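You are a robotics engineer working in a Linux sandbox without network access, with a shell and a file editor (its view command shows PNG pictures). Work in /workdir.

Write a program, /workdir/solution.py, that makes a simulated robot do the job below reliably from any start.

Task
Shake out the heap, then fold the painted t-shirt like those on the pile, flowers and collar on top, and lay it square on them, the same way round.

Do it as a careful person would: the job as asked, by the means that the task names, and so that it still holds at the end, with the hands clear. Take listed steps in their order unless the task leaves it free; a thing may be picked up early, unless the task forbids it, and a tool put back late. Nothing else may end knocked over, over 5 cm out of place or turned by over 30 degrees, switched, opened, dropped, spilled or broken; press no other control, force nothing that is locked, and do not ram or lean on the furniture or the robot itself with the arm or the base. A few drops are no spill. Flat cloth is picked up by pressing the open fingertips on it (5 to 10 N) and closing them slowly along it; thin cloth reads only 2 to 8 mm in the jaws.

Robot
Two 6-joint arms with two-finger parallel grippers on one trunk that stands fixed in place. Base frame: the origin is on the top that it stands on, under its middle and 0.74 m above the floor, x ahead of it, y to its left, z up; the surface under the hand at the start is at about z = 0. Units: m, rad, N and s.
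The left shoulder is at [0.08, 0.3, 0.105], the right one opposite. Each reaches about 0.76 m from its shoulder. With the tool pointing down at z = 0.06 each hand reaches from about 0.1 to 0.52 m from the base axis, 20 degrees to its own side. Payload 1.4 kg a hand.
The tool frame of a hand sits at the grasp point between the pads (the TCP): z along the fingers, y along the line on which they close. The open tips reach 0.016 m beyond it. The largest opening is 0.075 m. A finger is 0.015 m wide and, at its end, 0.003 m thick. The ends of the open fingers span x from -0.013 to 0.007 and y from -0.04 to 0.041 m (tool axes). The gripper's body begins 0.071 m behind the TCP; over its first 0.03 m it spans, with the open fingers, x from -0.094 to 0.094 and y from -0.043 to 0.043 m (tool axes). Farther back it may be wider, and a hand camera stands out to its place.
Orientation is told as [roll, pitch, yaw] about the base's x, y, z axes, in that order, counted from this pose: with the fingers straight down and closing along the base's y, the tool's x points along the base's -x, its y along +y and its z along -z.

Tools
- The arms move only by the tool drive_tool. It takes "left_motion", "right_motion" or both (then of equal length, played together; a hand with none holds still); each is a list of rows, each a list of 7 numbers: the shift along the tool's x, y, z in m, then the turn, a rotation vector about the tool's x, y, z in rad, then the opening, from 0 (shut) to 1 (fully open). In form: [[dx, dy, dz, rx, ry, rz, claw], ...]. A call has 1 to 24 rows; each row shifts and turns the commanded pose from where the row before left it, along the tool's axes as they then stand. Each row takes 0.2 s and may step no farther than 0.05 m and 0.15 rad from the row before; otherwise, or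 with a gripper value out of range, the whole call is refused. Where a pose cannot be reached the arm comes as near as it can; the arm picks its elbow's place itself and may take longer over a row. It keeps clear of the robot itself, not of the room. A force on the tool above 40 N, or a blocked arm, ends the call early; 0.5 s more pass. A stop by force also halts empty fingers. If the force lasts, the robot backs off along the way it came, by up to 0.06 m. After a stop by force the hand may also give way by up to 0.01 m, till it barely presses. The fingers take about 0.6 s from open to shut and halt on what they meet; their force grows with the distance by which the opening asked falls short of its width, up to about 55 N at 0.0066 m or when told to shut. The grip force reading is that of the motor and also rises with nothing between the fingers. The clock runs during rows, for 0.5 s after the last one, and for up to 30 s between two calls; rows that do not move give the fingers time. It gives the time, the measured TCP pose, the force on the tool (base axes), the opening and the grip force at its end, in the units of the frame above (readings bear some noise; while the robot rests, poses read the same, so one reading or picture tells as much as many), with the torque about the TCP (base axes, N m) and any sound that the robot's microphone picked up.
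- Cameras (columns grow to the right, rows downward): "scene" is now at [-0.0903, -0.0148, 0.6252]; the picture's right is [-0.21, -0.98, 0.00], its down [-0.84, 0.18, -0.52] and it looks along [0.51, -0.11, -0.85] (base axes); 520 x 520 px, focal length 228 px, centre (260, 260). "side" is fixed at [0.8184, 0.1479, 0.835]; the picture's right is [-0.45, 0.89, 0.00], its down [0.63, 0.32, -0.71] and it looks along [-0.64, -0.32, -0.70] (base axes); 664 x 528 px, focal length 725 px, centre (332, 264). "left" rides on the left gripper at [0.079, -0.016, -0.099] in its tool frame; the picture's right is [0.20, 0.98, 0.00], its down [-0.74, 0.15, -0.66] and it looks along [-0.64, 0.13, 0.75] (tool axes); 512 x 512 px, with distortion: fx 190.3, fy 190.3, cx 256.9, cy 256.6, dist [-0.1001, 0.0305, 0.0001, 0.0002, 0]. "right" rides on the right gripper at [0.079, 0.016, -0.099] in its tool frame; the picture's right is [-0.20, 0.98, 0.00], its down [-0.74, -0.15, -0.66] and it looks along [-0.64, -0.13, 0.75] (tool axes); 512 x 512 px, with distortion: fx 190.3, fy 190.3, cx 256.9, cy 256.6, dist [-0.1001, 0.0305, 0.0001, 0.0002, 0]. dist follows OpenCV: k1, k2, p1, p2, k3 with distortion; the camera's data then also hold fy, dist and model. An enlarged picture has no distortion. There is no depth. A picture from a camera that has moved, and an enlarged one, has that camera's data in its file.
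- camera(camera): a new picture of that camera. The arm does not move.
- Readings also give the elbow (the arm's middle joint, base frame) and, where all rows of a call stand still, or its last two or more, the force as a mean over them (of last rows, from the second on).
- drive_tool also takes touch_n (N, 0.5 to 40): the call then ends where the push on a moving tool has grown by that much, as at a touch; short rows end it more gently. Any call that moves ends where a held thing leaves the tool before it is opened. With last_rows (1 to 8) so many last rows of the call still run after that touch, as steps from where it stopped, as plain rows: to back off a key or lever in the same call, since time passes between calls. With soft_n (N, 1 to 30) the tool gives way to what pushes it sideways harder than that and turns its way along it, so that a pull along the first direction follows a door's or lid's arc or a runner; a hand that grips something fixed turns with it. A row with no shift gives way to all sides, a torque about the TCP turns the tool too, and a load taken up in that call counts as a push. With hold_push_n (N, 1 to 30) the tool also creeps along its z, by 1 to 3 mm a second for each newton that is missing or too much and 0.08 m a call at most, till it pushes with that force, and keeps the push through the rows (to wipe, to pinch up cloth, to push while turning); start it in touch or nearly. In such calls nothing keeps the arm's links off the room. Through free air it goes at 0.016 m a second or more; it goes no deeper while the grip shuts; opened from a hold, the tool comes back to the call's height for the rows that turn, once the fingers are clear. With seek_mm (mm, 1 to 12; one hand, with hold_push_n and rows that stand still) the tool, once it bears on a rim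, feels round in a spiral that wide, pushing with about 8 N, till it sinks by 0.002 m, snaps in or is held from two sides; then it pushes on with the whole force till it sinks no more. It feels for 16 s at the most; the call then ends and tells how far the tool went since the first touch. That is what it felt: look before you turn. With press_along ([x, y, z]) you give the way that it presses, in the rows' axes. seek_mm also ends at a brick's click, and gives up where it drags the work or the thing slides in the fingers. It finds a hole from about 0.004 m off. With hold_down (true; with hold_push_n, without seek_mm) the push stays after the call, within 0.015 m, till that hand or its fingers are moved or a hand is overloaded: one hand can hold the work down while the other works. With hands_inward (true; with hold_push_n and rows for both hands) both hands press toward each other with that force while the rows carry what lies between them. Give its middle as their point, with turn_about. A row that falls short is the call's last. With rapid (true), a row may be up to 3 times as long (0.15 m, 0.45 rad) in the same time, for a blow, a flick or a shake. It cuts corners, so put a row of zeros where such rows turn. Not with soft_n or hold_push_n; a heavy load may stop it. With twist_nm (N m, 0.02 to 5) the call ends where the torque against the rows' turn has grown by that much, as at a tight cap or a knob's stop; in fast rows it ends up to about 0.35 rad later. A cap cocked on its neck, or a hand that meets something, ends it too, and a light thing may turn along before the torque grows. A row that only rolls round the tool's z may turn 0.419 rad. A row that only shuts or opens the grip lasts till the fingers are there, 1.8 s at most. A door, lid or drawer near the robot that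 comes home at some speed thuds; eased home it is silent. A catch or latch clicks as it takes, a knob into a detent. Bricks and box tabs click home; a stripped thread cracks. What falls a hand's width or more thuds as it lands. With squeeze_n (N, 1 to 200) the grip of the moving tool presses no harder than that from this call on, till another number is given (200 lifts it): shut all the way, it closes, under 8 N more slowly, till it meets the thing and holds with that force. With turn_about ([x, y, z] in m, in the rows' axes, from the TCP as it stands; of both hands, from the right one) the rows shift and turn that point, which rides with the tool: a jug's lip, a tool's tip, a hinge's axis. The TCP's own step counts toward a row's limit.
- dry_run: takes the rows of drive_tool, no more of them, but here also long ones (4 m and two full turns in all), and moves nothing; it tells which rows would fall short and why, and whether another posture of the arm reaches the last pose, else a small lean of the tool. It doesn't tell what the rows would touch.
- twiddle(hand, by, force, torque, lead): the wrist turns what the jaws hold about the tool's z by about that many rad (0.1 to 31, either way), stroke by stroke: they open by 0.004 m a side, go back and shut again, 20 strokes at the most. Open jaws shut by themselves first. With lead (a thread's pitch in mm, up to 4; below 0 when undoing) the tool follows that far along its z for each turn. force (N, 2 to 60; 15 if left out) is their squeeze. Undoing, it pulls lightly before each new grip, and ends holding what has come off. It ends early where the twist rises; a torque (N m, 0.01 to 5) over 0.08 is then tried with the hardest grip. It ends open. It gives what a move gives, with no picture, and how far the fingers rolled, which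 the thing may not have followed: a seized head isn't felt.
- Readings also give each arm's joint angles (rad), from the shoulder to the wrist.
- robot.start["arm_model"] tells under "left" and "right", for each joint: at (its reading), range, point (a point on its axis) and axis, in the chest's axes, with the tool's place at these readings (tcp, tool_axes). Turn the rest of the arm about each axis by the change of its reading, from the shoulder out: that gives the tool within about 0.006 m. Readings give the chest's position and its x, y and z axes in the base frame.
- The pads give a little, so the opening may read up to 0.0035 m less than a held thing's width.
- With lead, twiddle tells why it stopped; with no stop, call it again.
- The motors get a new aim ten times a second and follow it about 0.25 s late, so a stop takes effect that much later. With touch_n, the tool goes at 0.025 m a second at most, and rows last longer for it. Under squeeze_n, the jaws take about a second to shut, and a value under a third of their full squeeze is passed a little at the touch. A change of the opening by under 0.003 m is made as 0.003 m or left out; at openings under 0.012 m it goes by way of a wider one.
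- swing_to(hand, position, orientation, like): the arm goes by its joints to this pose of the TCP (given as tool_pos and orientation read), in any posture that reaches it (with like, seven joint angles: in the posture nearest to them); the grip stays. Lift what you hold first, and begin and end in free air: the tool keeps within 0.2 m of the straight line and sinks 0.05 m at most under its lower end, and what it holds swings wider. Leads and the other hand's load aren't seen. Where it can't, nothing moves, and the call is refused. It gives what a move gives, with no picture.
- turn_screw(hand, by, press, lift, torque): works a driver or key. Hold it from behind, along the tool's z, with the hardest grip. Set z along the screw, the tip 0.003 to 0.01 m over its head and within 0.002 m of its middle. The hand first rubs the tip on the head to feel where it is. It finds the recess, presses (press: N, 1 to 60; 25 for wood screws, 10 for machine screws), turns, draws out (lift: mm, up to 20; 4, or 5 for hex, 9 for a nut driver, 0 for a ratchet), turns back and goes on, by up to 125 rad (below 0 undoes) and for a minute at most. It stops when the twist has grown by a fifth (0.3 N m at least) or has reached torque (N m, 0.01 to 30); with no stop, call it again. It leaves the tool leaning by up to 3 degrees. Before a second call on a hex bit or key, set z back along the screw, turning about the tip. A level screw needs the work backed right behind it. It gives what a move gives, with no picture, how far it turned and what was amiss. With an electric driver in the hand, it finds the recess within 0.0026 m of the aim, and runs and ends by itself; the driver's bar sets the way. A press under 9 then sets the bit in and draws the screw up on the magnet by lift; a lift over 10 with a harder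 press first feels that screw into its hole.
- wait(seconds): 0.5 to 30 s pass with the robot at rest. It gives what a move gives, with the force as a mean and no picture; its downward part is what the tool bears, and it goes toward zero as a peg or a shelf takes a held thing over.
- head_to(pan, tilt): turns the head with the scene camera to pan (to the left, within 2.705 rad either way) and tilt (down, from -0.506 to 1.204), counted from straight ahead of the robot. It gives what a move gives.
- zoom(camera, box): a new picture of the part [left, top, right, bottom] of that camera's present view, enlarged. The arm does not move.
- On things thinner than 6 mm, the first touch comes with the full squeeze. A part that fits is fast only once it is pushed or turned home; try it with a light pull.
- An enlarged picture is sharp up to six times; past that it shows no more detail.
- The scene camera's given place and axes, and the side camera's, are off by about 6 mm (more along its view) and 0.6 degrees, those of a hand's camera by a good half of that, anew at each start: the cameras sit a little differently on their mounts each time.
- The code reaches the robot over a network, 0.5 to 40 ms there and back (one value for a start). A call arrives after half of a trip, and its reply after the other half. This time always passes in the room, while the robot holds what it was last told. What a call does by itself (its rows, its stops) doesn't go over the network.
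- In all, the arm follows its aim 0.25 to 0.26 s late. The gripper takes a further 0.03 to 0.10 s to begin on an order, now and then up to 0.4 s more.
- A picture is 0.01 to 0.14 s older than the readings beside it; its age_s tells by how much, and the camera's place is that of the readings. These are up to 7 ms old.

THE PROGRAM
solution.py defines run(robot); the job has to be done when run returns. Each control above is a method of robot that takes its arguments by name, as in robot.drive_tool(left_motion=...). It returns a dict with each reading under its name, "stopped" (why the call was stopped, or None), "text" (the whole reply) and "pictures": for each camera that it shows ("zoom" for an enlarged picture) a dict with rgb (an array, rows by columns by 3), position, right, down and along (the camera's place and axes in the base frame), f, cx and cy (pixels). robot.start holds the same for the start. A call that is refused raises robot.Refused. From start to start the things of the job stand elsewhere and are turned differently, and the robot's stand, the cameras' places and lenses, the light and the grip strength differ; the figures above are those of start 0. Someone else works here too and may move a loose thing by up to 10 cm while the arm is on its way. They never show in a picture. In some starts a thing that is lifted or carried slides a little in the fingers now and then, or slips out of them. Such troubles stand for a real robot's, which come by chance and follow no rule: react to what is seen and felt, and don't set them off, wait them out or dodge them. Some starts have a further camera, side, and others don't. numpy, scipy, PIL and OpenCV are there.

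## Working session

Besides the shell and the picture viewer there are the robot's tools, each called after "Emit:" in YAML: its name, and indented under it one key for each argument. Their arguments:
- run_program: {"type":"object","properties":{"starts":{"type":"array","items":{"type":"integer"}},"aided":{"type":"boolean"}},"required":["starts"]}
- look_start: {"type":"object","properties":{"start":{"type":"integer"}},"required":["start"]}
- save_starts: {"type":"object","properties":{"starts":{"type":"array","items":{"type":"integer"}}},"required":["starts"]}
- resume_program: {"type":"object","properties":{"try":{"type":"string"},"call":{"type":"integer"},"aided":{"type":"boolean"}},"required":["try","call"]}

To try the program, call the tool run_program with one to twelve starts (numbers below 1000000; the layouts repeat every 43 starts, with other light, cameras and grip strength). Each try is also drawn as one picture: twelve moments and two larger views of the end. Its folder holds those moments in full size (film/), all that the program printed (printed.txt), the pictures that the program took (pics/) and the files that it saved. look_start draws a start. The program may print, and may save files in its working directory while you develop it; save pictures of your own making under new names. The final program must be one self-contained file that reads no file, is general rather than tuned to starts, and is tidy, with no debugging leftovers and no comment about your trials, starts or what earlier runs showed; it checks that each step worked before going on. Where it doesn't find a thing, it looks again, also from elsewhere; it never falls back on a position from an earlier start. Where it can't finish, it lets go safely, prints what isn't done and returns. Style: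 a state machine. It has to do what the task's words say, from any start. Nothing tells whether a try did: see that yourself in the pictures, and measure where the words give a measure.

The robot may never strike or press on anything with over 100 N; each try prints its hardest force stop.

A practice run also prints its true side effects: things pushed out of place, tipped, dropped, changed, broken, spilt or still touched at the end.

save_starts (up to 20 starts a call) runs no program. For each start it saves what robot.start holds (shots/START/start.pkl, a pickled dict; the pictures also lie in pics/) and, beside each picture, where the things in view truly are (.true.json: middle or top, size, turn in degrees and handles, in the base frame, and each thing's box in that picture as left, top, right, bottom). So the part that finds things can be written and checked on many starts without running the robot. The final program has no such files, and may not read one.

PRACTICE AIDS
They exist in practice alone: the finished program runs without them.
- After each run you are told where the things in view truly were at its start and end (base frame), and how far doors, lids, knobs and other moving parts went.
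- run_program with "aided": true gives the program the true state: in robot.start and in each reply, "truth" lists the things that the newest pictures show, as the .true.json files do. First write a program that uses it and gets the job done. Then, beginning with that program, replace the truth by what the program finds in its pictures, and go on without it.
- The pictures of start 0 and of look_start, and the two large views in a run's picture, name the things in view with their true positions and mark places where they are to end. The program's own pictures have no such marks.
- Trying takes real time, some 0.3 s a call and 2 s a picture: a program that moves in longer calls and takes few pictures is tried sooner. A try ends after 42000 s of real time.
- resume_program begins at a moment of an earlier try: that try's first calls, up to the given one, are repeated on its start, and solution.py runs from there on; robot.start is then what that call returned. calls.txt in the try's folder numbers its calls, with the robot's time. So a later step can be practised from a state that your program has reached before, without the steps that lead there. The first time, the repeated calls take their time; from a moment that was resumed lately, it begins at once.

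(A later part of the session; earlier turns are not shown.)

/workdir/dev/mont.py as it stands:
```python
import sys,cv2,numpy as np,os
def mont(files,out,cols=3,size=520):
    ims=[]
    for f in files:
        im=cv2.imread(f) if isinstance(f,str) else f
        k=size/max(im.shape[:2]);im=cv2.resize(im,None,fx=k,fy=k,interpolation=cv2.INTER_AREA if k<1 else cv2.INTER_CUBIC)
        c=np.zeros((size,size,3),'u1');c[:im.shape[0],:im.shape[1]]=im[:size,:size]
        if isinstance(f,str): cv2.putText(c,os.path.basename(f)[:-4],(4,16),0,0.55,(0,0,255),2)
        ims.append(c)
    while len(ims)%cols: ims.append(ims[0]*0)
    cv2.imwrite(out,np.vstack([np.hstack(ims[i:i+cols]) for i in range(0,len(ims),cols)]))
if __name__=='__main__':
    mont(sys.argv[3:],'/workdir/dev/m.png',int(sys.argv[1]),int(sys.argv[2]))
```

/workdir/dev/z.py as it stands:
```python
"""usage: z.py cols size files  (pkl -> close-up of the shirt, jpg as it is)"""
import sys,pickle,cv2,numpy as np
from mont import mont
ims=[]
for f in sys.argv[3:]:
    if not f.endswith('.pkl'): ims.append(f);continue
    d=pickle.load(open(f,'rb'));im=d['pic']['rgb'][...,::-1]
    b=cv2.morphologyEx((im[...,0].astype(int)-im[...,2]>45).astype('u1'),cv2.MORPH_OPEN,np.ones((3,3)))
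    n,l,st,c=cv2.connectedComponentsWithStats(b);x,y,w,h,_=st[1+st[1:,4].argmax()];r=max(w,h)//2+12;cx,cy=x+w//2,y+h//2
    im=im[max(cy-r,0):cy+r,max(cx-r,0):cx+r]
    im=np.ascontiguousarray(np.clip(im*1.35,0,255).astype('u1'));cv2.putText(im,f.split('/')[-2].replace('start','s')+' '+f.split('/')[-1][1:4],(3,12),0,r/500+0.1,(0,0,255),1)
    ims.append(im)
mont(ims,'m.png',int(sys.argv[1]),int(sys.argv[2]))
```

View /workdir/dev/m1.png

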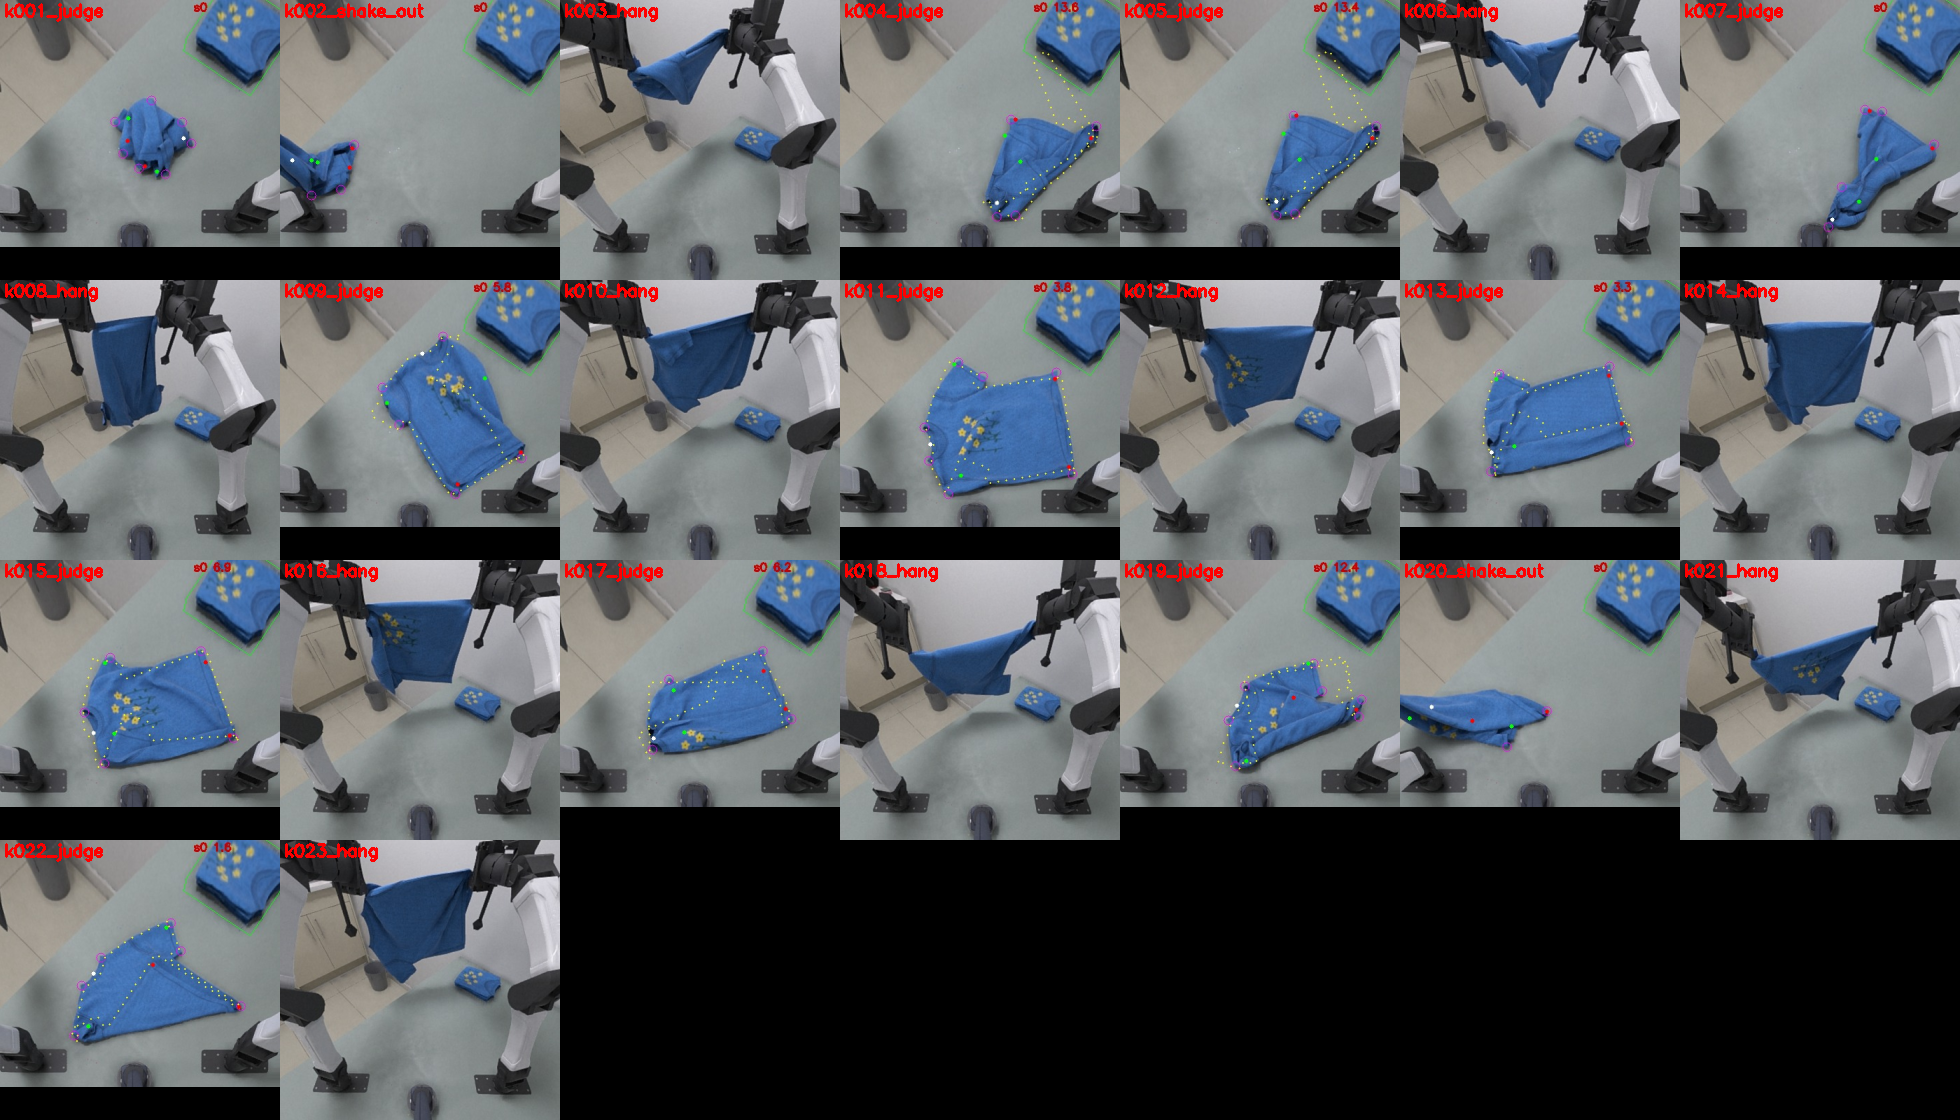

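View /workdir/dev/m2.png

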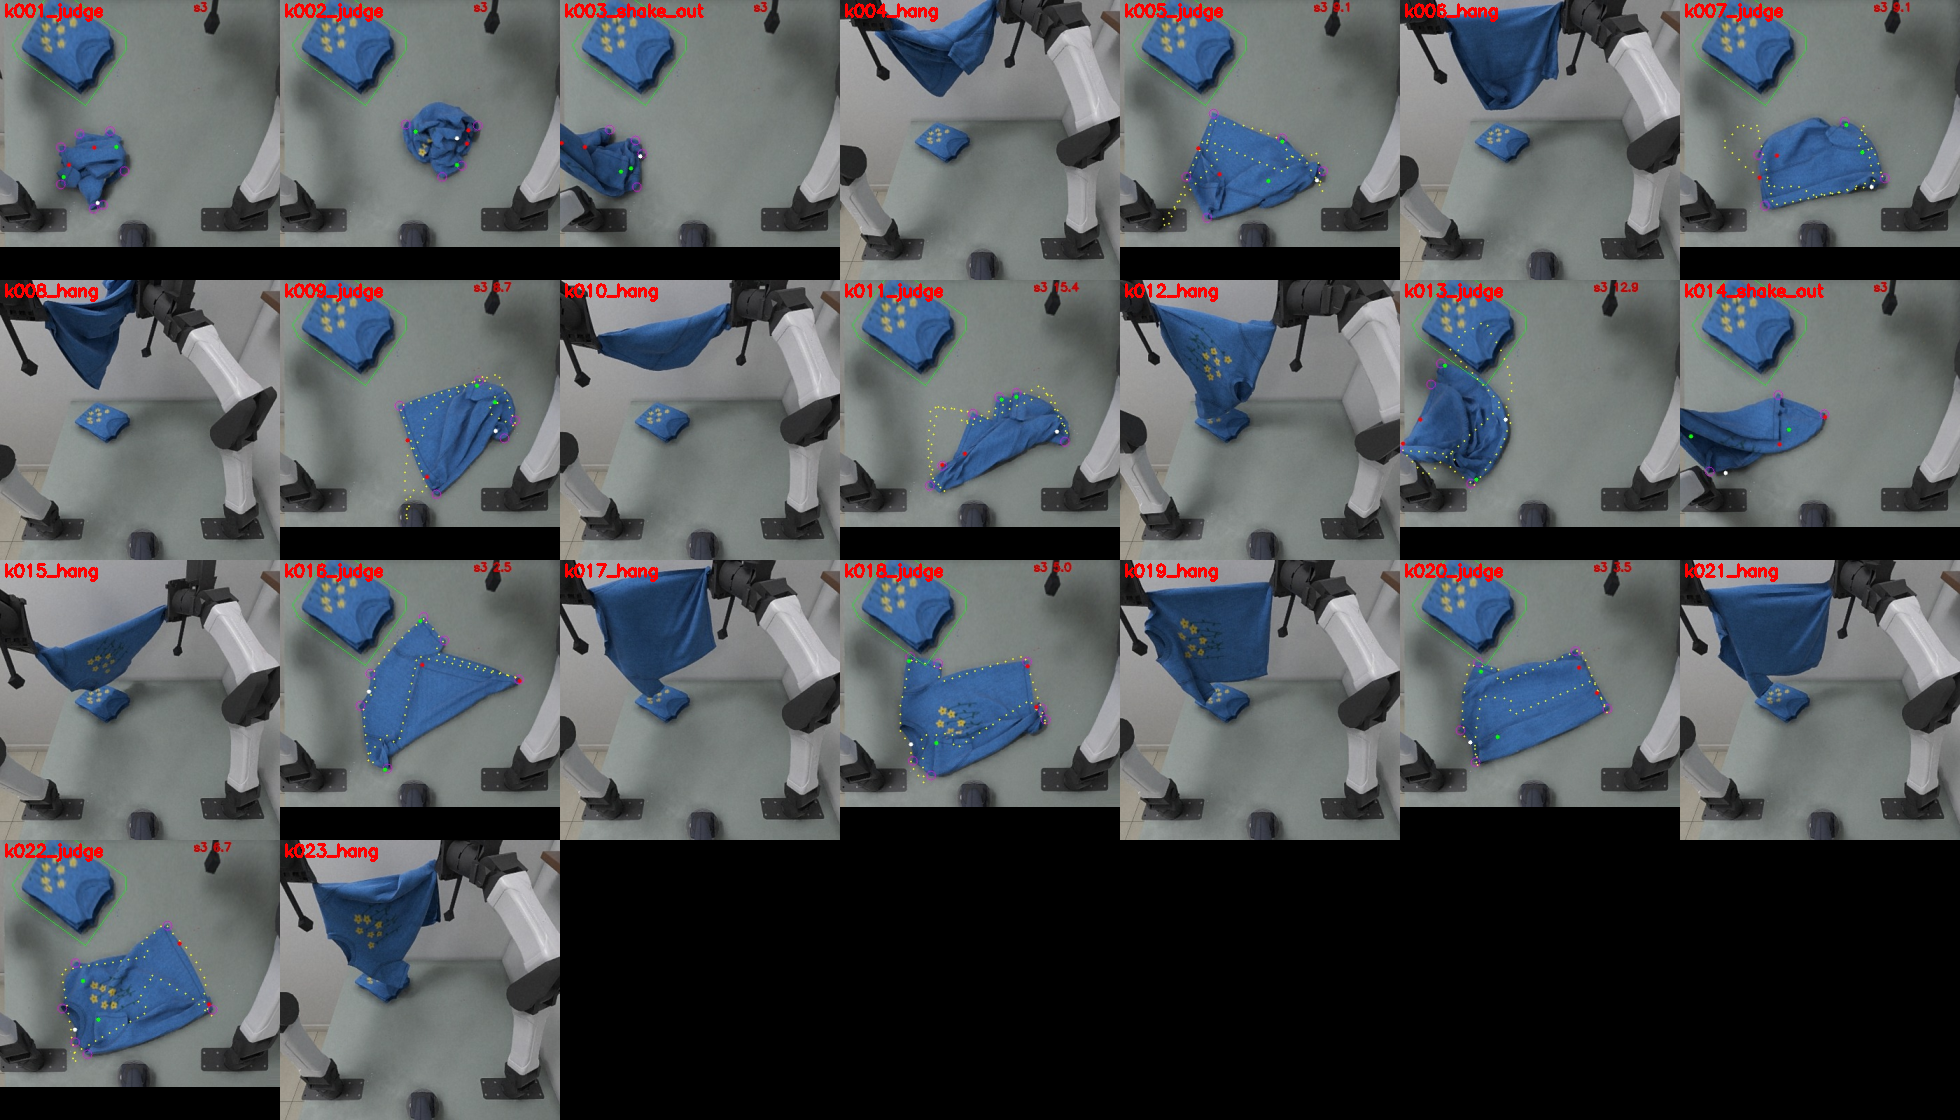

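```bash
cd /workdir/dev; python3 z.py 7 280 ../runs/054_start7/k*.jpg ../runs/054_start11/k*.jpg; cp m.png m1.png;  python3 z.py 7 280 ../runs/054_start16/k*.jpg; cp m.png m2.png; python3 z.py 7 280 ../runs/054_start9/k*.jpg ../runs/054_start12/k*.jpg
```

```text
(no output)
```

View /workdir/dev/m1.png

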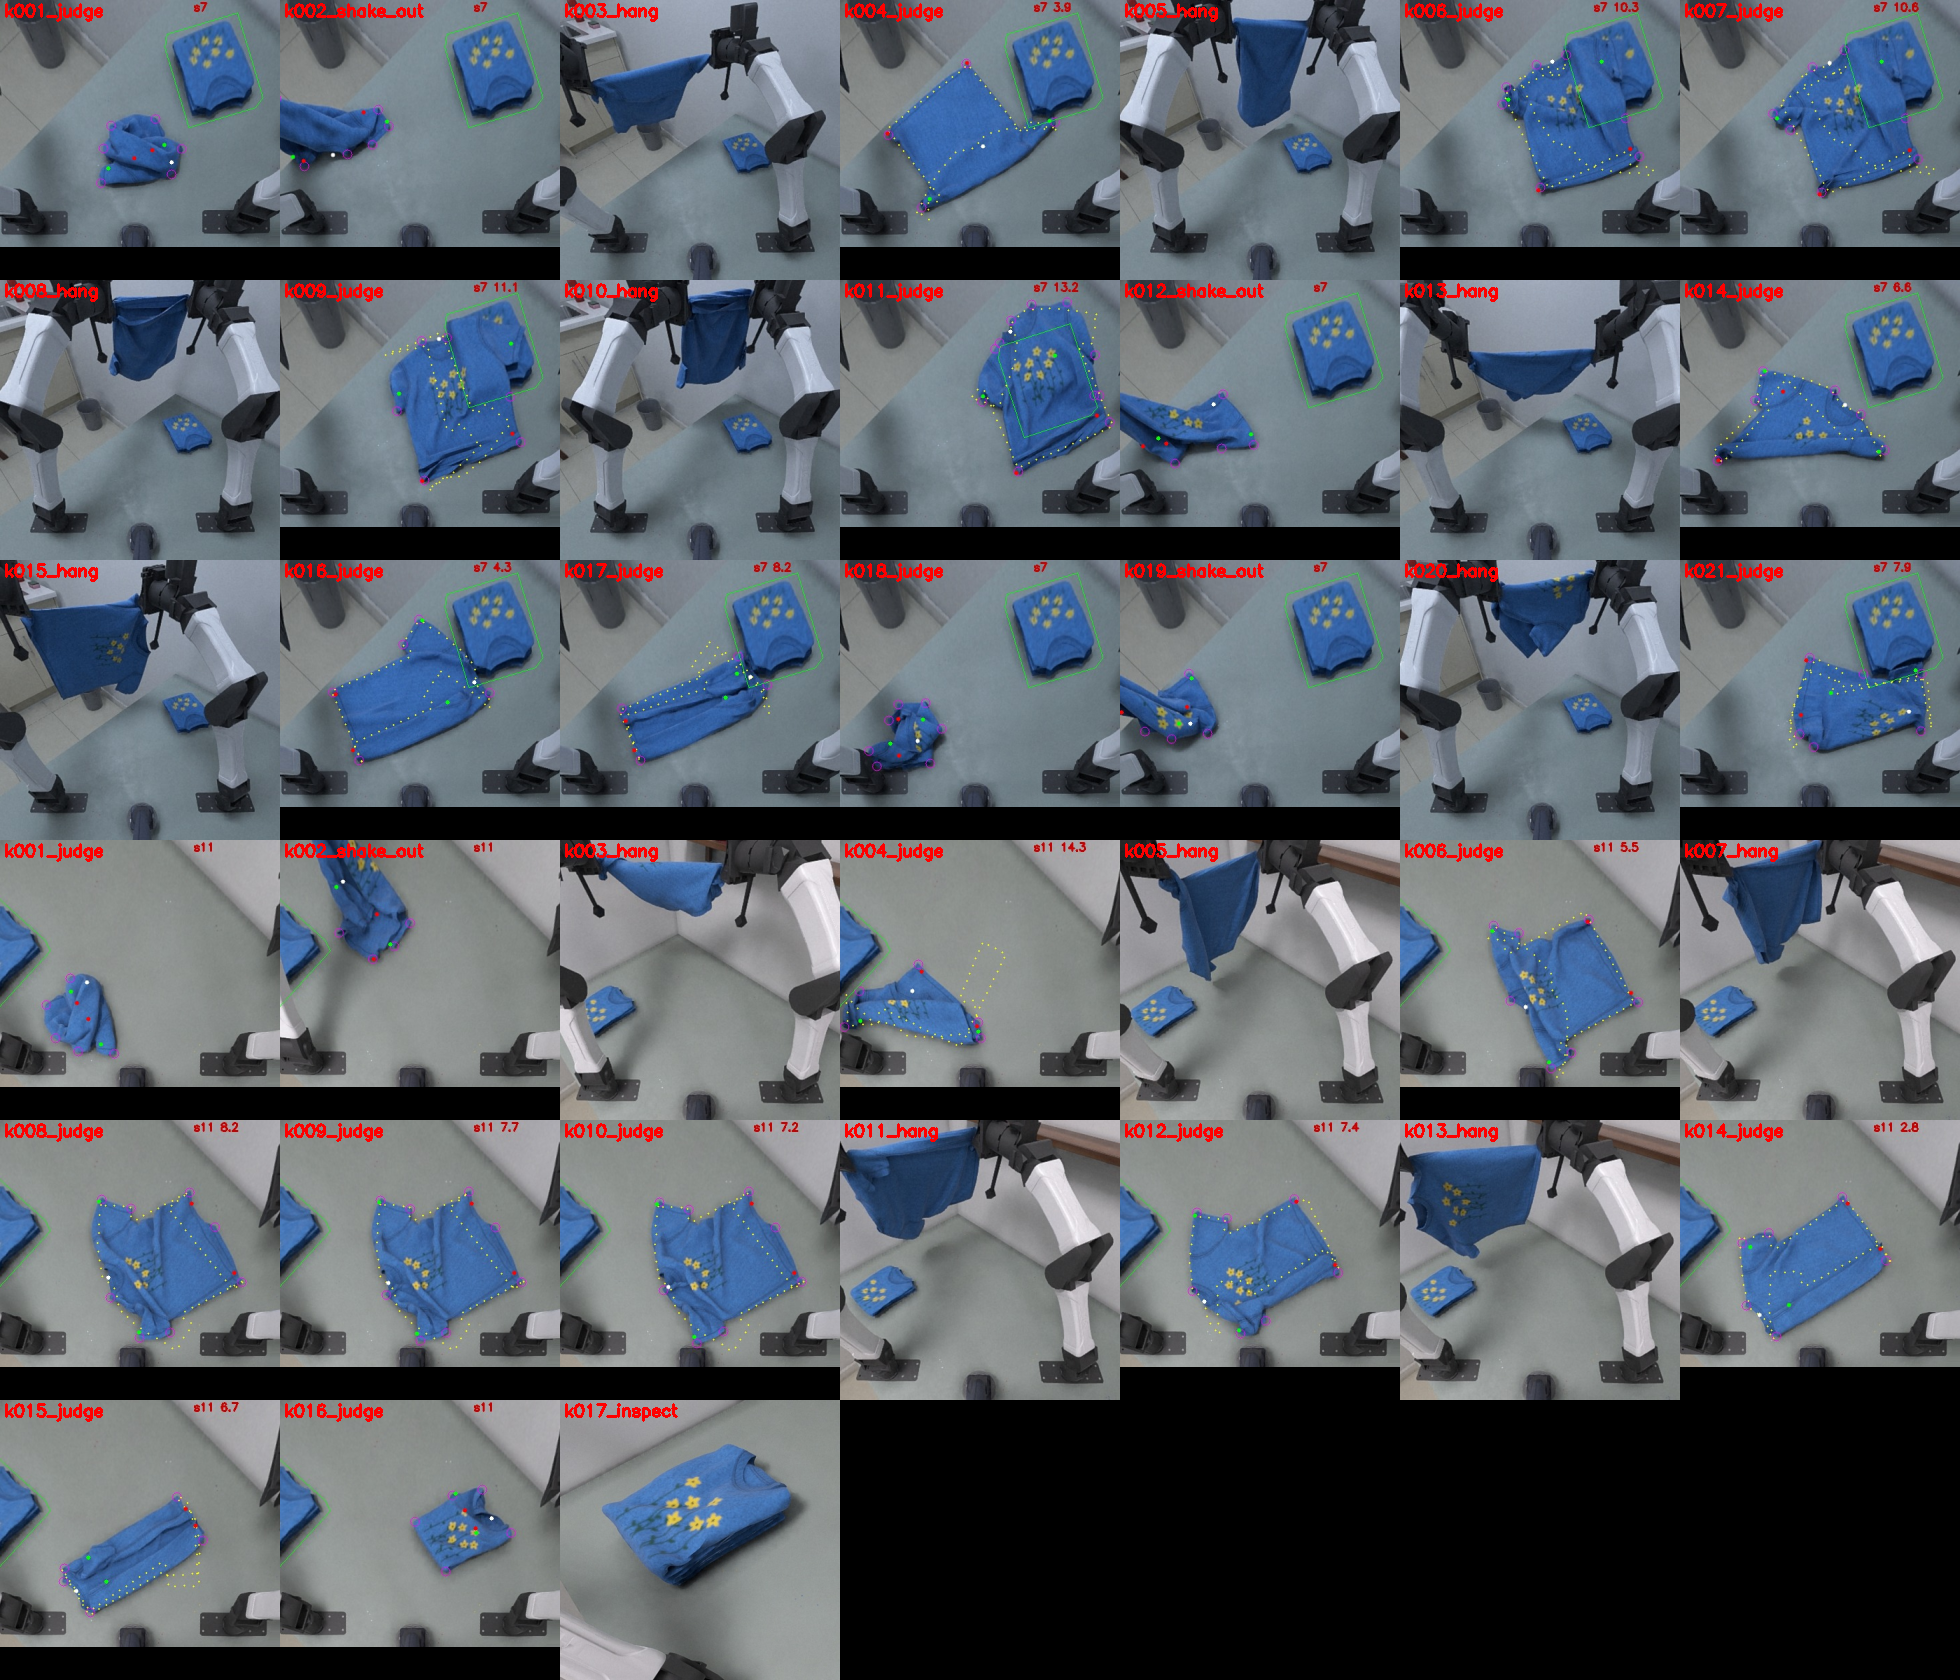

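View /workdir/dev/m2.png

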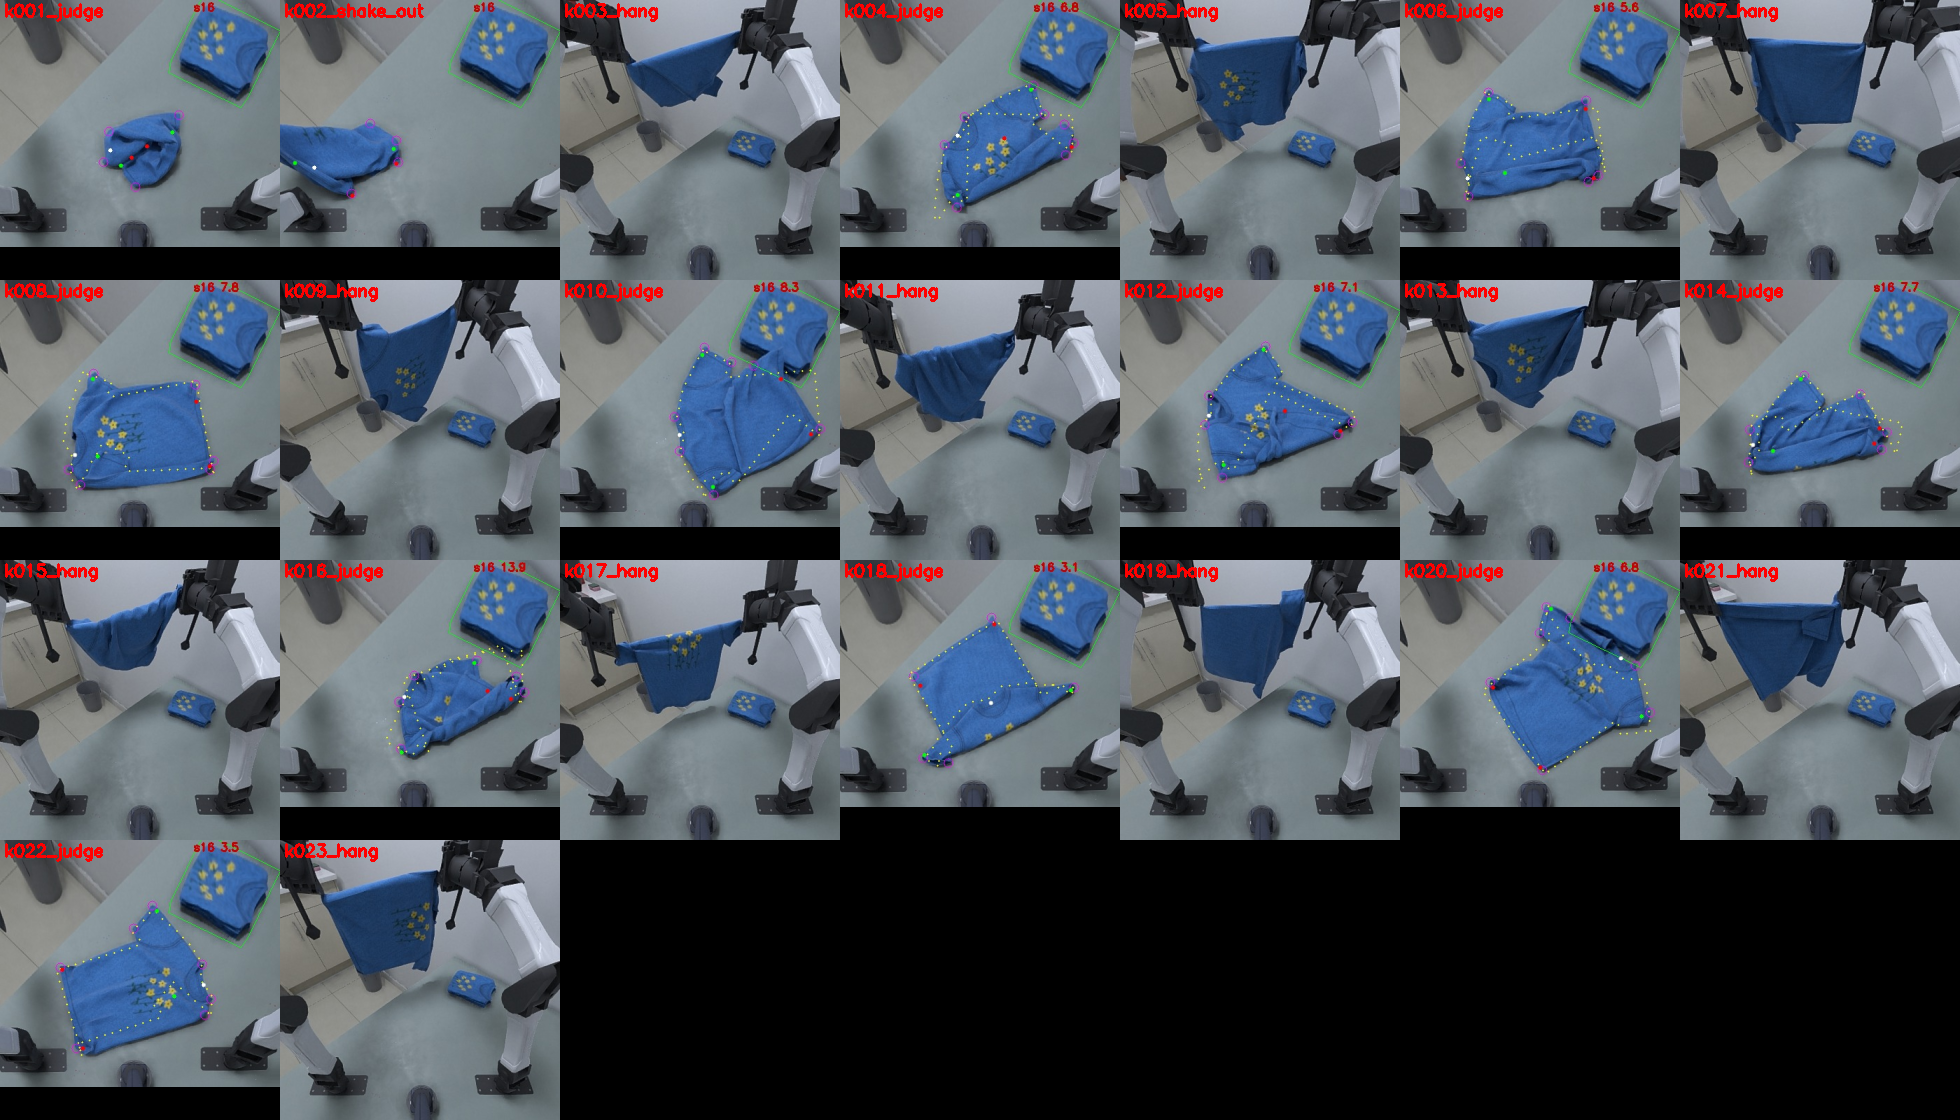

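View /workdir/dev/m.png

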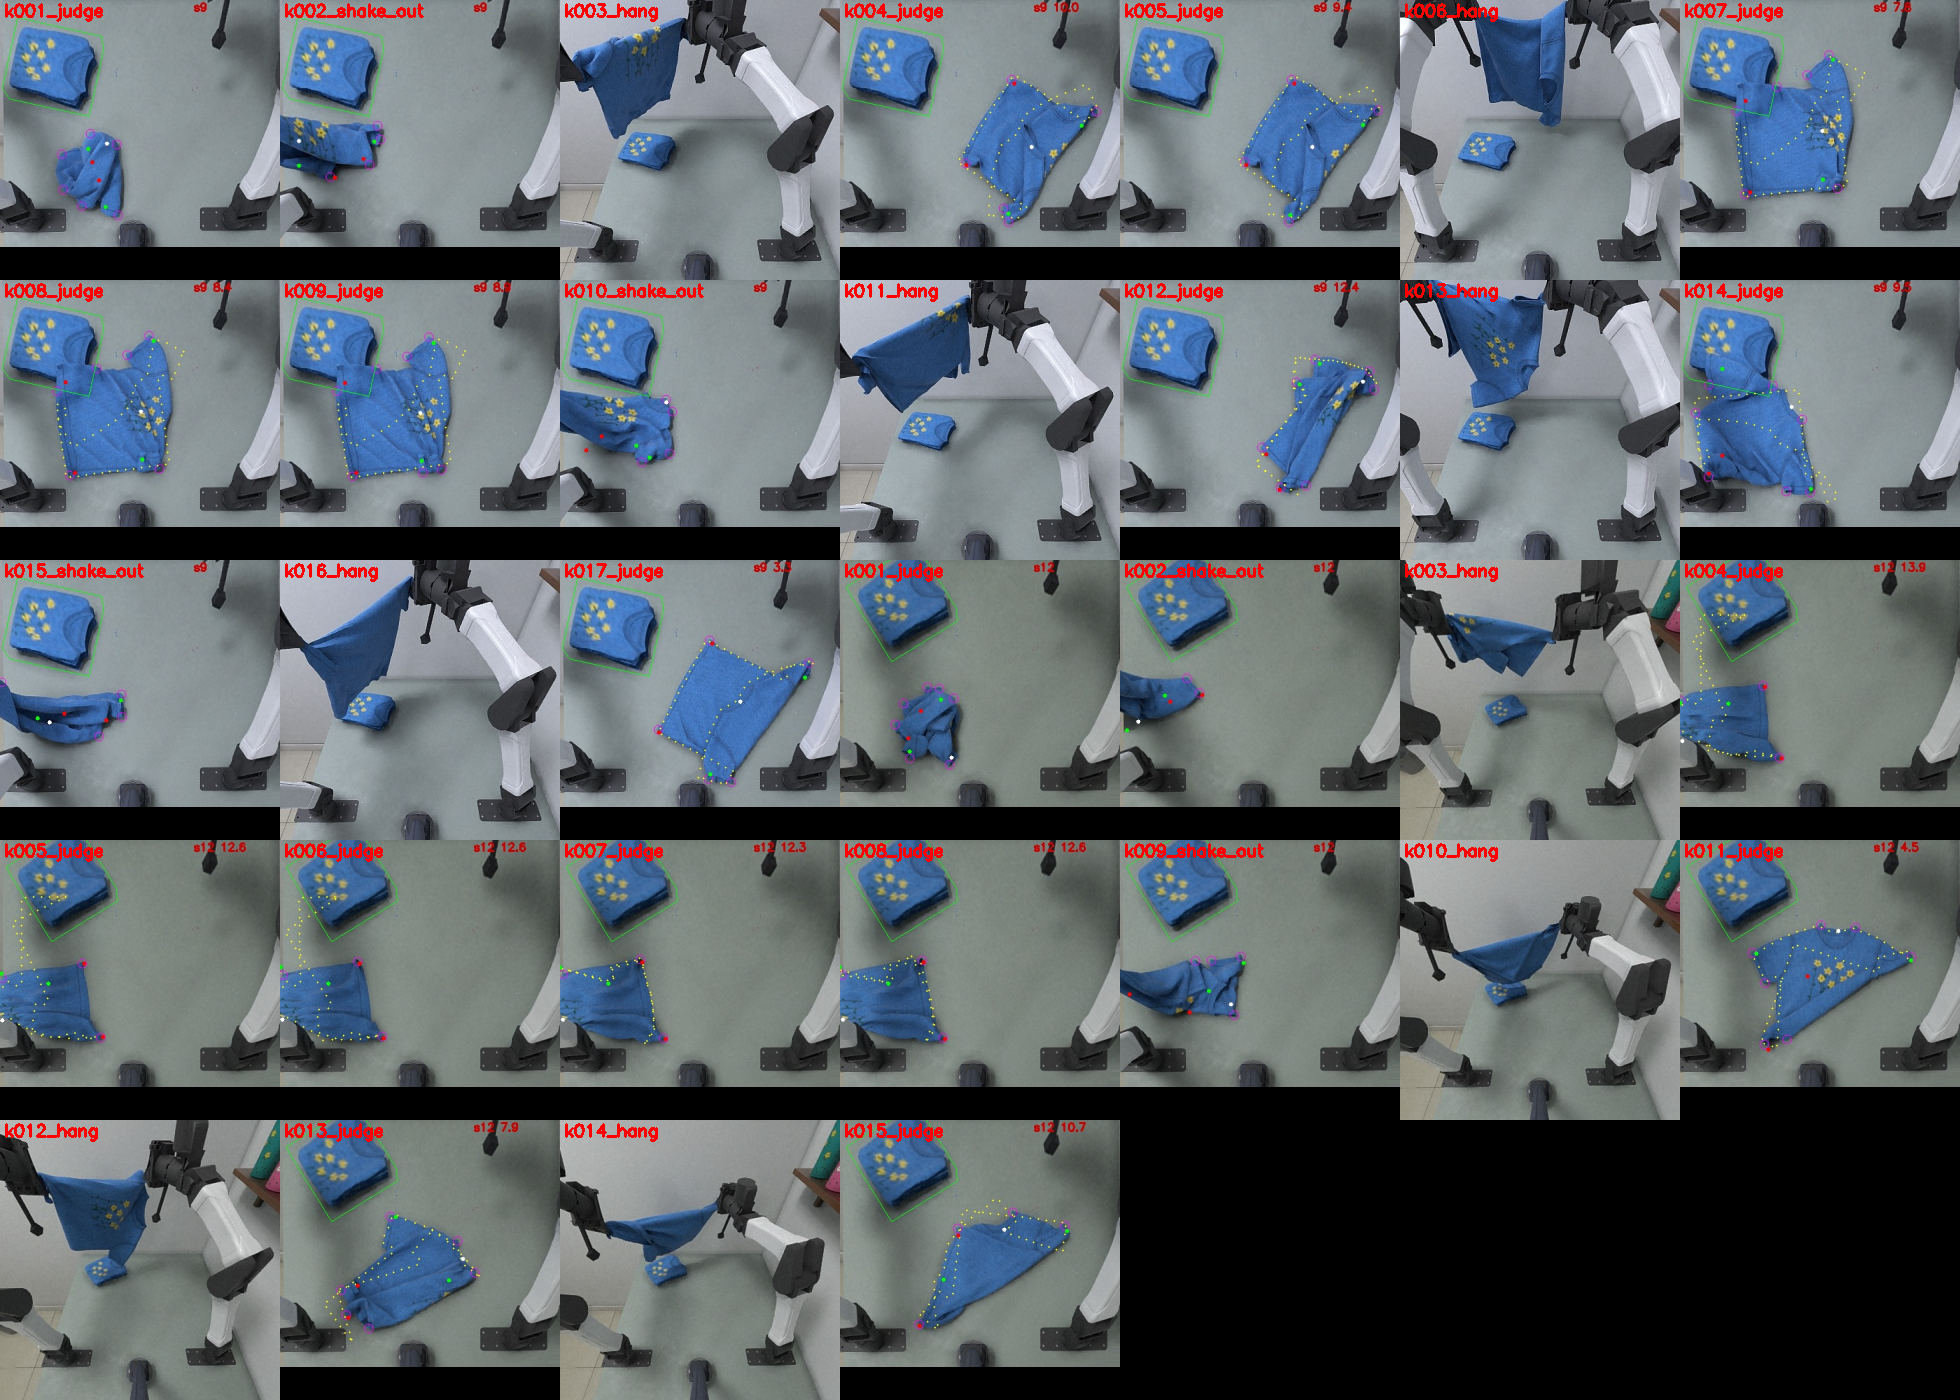

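```bash
cd /workdir/dev; grep -h 'KEEP.*judge' ../runs/054_start0/log.txt | tr '\n' ';'; echo; grep -h 'KEEP.*judge' ../runs/054_start3/log.txt | tr '\n' ';'; echo; for s in 2 7 9 11 12 16; do echo $s; grep -h 'KEEP.*judge' ../runs/054_start$s/log.txt | sed 's/KEEP //; s/_judge//' | tr '\n' ';'; echo; done; for s in 0 3 7 11 12 16; do grep -A3 'STATE spread' ../runs/054_start$s/log.txt | grep SITE | head -2; done; cat fr.py fake.py sub.py; sed -n '/STATE spread call 132/,/STATE judge/p' ../runs/054_start0/log.txt | cut -c1-220
```

```text
KEEP k001_judge 66;KEEP k004_judge 88;KEEP k005_judge 95;KEEP k007_judge 108;KEEP k009_judge 120;KEEP k011_judge 132;KEEP k013_judge 145;KEEP k015_judge 157;KEEP k017_judge 170;KEEP k019_judge 184;KEEP k022_judge 205;
KEEP k001_judge 58;KEEP k002_judge 66;KEEP k005_judge 87;KEEP k007_judge 99;KEEP k009_judge 111;KEEP k011_judge 125;KEEP k013_judge 138;KEEP k016_judge 159;KEEP k018_judge 171;KEEP k020_judge 184;KEEP k022_judge 196;
2
k001 62;k004 83;k006 95;k007 102;k008 109;k009 116;k012 138;k014 150;k016 164;
7
k001 74;k004 96;k006 108;k007 115;k009 127;k011 139;k014 160;k016 173;k017 182;k018 191;k021 212;
9
k001 58;k004 79;k005 86;k007 98;k008 105;k009 112;k012 133;k014 146;k017 167;
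11
k001 63;k004 85;k006 97;k008 109;k009 116;k010 123;k012 135;k014 148;k015 157;k016 166;
12
k001 58;k004 80;k005 87;k006 94;k007 101;k008 108;k011 130;k013 143;k015 158;
16
k001 70;k004 91;k006 104;k008 116;k010 129;k012 143;k014 156;k016 170;k018 185;k020 198;k022 210;
SITE ['right', 'left'] [ 0.27 -0.06] 15.0 5.47 cpu 10.62
SITE ['right', 'left'] [ 0.27 -0.06] 15.0 5.47 cpu 9.13
SITE ['right', 'left'] [0.27  0.015] 25.0 6.05 cpu 9.81
SITE ['right', 'left'] [0.27  0.015] 25.0 6.05 cpu 10.23
SITE ['left', 'right'] [0.27  0.015] 25.0 4.54 cpu 10.84
SITE ['right', 'left'] [0.255 0.   ] 35.0 10.72 cpu 10.77
SITE ['right', 'left'] [0.255 0.   ] 35.0 10.72 cpu 10.76
SITE ['left', 'right'] [0.255 0.015] 20.0 8.84 cpu 10.9
SITE ['right', 'left'] [0.255 0.   ] 10.0 6.69 cpu 10.56
SITE ['right', 'left'] [0.255 0.   ] 10.0 6.69 cpu 10.07
"""Run the built resume program on the kinematic stand-in, with the picture of the pkl named."""
import sys,os,pickle
from fake import Fake
st=int(sys.argv[1].split('start')[1].split('/')[0]);d=f'/tmp/{sys.argv[2] if len(sys.argv)>2 else "000"}_start{st}';os.makedirs(d,exist_ok=True);os.chdir(d)
for f in os.listdir(d): os.remove(f)
sys.path.insert(0,'/workdir');import solution
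k=pickle.load(open(f'/workdir/runs/{sys.argv[1]}.pkl','rb'))
r=Fake(st);r.o=dict(k['arms']['reply']);r.o['truth']=k['truth'];r.start=dict(r.o)
c=pickle.load(open(f'/workdir/runs/{sys.argv[1].split("/")[0]}/cal.pkl','rb'))
r.zoom=lambda **_:dict(pictures={'zoom':k['pic']},text='');r.pic=c['whole']
solution.run(r);solution._log.flush();print(open('log.txt').read())
"""A kinematic stand-in robot for catching plain programming errors before a real try."""
import pickle,sys,os,numpy as np,cv2
from scipy.spatial.transform import Rotation as Rot
class Fake:
    class Refused(Exception): pass
    def __init__(s,start,pic=None):
        s.start=pickle.load(open(f'/workdir/shots/{start}/start.pkl','rb'));s.start['truth']=__import__('json').load(open(f'/workdir/shots/{start}/pics/000_scene.true.json'))['things'];s.o=dict(s.start);s.pic=pic or s.start['pictures']['scene'];s.t=0;g=sorted(__import__('glob').glob(f'/workdir/runs/*_start{start}/k002_heap.pkl'));s.pic=pickle.load(open(g[0],'rb'))['pic'] if g else s.pic;s.cmd={}
    def head_to(s,**k): return dict(s.o)
    def wait(s,**k): return dict(s.o)
    def camera(s,**k): return dict(pictures={k['camera']:s.pic},text='')
    def zoom(s,camera,box):
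        k=520/(box[2]-box[0]);p=dict(s.pic)
        p['rgb']=cv2.warpAffine(p['rgb'],np.array([[k,0,-box[0]*k],[0,k,-box[1]*k]]),(520,520));p['f']*=k;p['cx']=(p['cx']-box[0])*k;p['cy']=(p['cy']-box[1])*k
        return dict(pictures={'zoom':p},text='')
    def drive_tool(s,**k):
        D=np.diag([-1.,1,-1]);m=3 if k.get('rapid') else 1
        for h in('left','right'):
            if h+'_motion' not in k: continue
            p=np.array(s.cmd.get(h,s.o[h+'_tool_pos']));R=Rot.from_euler('xyz',s.o[h+'_orientation']).as_matrix()@D
            assert 1<=len(k[h+'_motion'])<=24
            for r in k[h+'_motion']:
                assert np.linalg.norm(r[:3])<=0.05*m and np.linalg.norm(r[3:6])<=0.15*m,r
                p=p+R@r[:3];R=R@Rot.from_rotvec(r[3:6]).as_matrix()
            
            s.cmd[h]=p.copy();p[2]=max(p[2],0.016);s.o[h+'_tool_pos']=p.round(4).tolist();s.o[h+'_orientation']=Rot.from_matrix(R@D).as_euler('xyz').tolist();s.o[h+'_grip_width']=round(max(0.003,r[6]*0.075),4)
            n=len(k[h+'_motion'])
        s.t+=0.5+0.2*n;s.o['clock']=round(s.t,1)
        return dict(s.o)
if __name__=='__main__':
    st=int(sys.argv[1]);d=f'/tmp/fake_start{st}';os.makedirs(d,exist_ok=True);os.chdir(d)
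    for f in os.listdir(d): os.remove(f)
    sys.path.insert(0,'/workdir');import solution
    solution.run(Fake(st))
def sub(f,*pairs):
    s=open(f).read()
    for a,b in zip(pairs[::2],pairs[1::2]):
        assert s.count(a)==1,(f,a,s.count(a));s=s.replace(a,b)
    open(f,'w').write(s)
def cut(f,a,b,new):
    s=open(f).read();i=s.index(a);k=s.index(b,i) if b else len(s)
    open(f,'w').write(s[:i]+new+s[k:])
STATE spread call 132 t 192.8 wall 2049
SITE ['right', 'left'] [ 0.27 -0.06] 15.0 5.47 cpu 9.13
PINCH {'left': (array([0.359, 0.107]), array([ 0.  , -0.  ,  0.97])), 'right': (array([ 0.427, -0.237]), array([0.15, 0.14, 0.74]))}
  [133 drive_tool wall 7 dt 12.4 t 205.2] L [0.3587, 0.1044, 0.077] F[0.3, 0.0, 0.9] w 0.0397 R [0.4288, -0.2293, 0.0762] F[0.8, 0.3, 0.4] w 0.041
  [lag [-0.  0. -7.] [ 2. -3. -4.] tip [0.359 0.106 0.062] [ 0.425 -0.234  0.059] 0
  [134 drive_tool wall 22 dt 2.3 t 207.5] L [0.3564, 0.1045, 0.0162] F[-0.9, 0.0, 8.0] w 0.0397 R [0.4307, -0.2308, 0.0166] F[0.7, 0.5, 7.3] w 0.0397
  [lag [ -4.  -0. -18.] [ -9.  -7. -18.] tip [0.357 0.106 0.001] [ 0.427 -0.235 -0.   ] 0
  [135 drive_tool wall 48 dt 2.3 t 209.8] L [0.3564, 0.1047, 0.0161] F[-1.1, 1.4, 8.0] w 0.0042 R [0.4286, -0.2347, 0.0162] F[-3.2, -1.3, 7.7] w 0.0022
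  [lag [ -4.  -0. -20.] [ -8.  -3. -19.] tip [0.357 0.107 0.001] [ 0.425 -0.239 -0.001] 0
  [136 drive_tool wall 27 dt 1.1 t 210.9] L [0.3565, 0.1061, 0.0383] F[0.8, -0.6, -0.6] w 0.0042 R [0.4289, -0.2343, 0.0371] F[-3.1, -0.7, -1.0] w 0.0022
  [lag [ 2. -1.  2.] [ 4. -1.  5.] tip [0.357 0.108 0.023] [ 0.425 -0.239  0.02 ] 0
  [137 drive_tool wall 58 dt 2.8 t 213.7] L [0.4927, 0.1849, 0.4522] F[2.2, -0.6, 1.6] w 0.0042 R [0.5851, -0.1729, 0.4528] F[5.4, 0.8, 5.4] w 0.0022
  [lag [3. 2. 5.] [ 3. -7.  4.] tip [0.507 0.18  0.445] [ 0.599 -0.171  0.446] 0
  [138 drive_tool wall 28 dt 1.9 t 215.6] L [0.4913, 0.1816, 0.4493] F[-3.0, -0.6, -4.9] w 0.0042 R [0.5857, -0.1754, 0.4497] F[-3.1, 0.1, -4.8] w 0.0022
  [lag [5. 6. 8.] [ 3. -4.  7.] tip [0.506 0.177 0.442] [ 0.599 -0.174  0.443] 0
KEEP k012_hang 
  [141 drive_tool wall 40 dt 3.0 t 218.6] L [0.107, 0.0699, 0.0565] F[0.9, -1.8, 0.8] w 0.0038 R [0.2125, -0.278, 0.0516] F[2.2, 0.6, 0.7] w 0.0022
  [lag [ 1.  3. -6.] [-2. -1. -2.] tip [0.109 0.072 0.041] [ 0.203 -0.284  0.037] 0
  [142 drive_tool wall 18 dt 1.3 t 219.9] L [0.1843, 0.092, 0.0403] F[-1.9, 0.9, -0.6] w 0.0038 R [0.2828, -0.2567, 0.0376] F[0.7, 0.0, 1.5] w 0.0022
  [lag [ 2.  2. -5.] [ 1. -3. -1.] tip [0.185 0.094 0.025] [ 0.277 -0.262  0.021] 0
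  [143 drive_tool wall 26 dt 1.7 t 221.6] L [0.1828, 0.097, 0.0986] F[-0.9, 0.9, -1.8] w 0.0298 R [0.2835, -0.2585, 0.0983] F[-1.6, 0.5, -1.4] w 0.0301
  [lag [ 3. -2.  0.] [ 1. -1.  1.] tip [0.183 0.1   0.083] [ 0.277 -0.264  0.082] 0
STATE judge call 143 t 221.6 wall 2335
```

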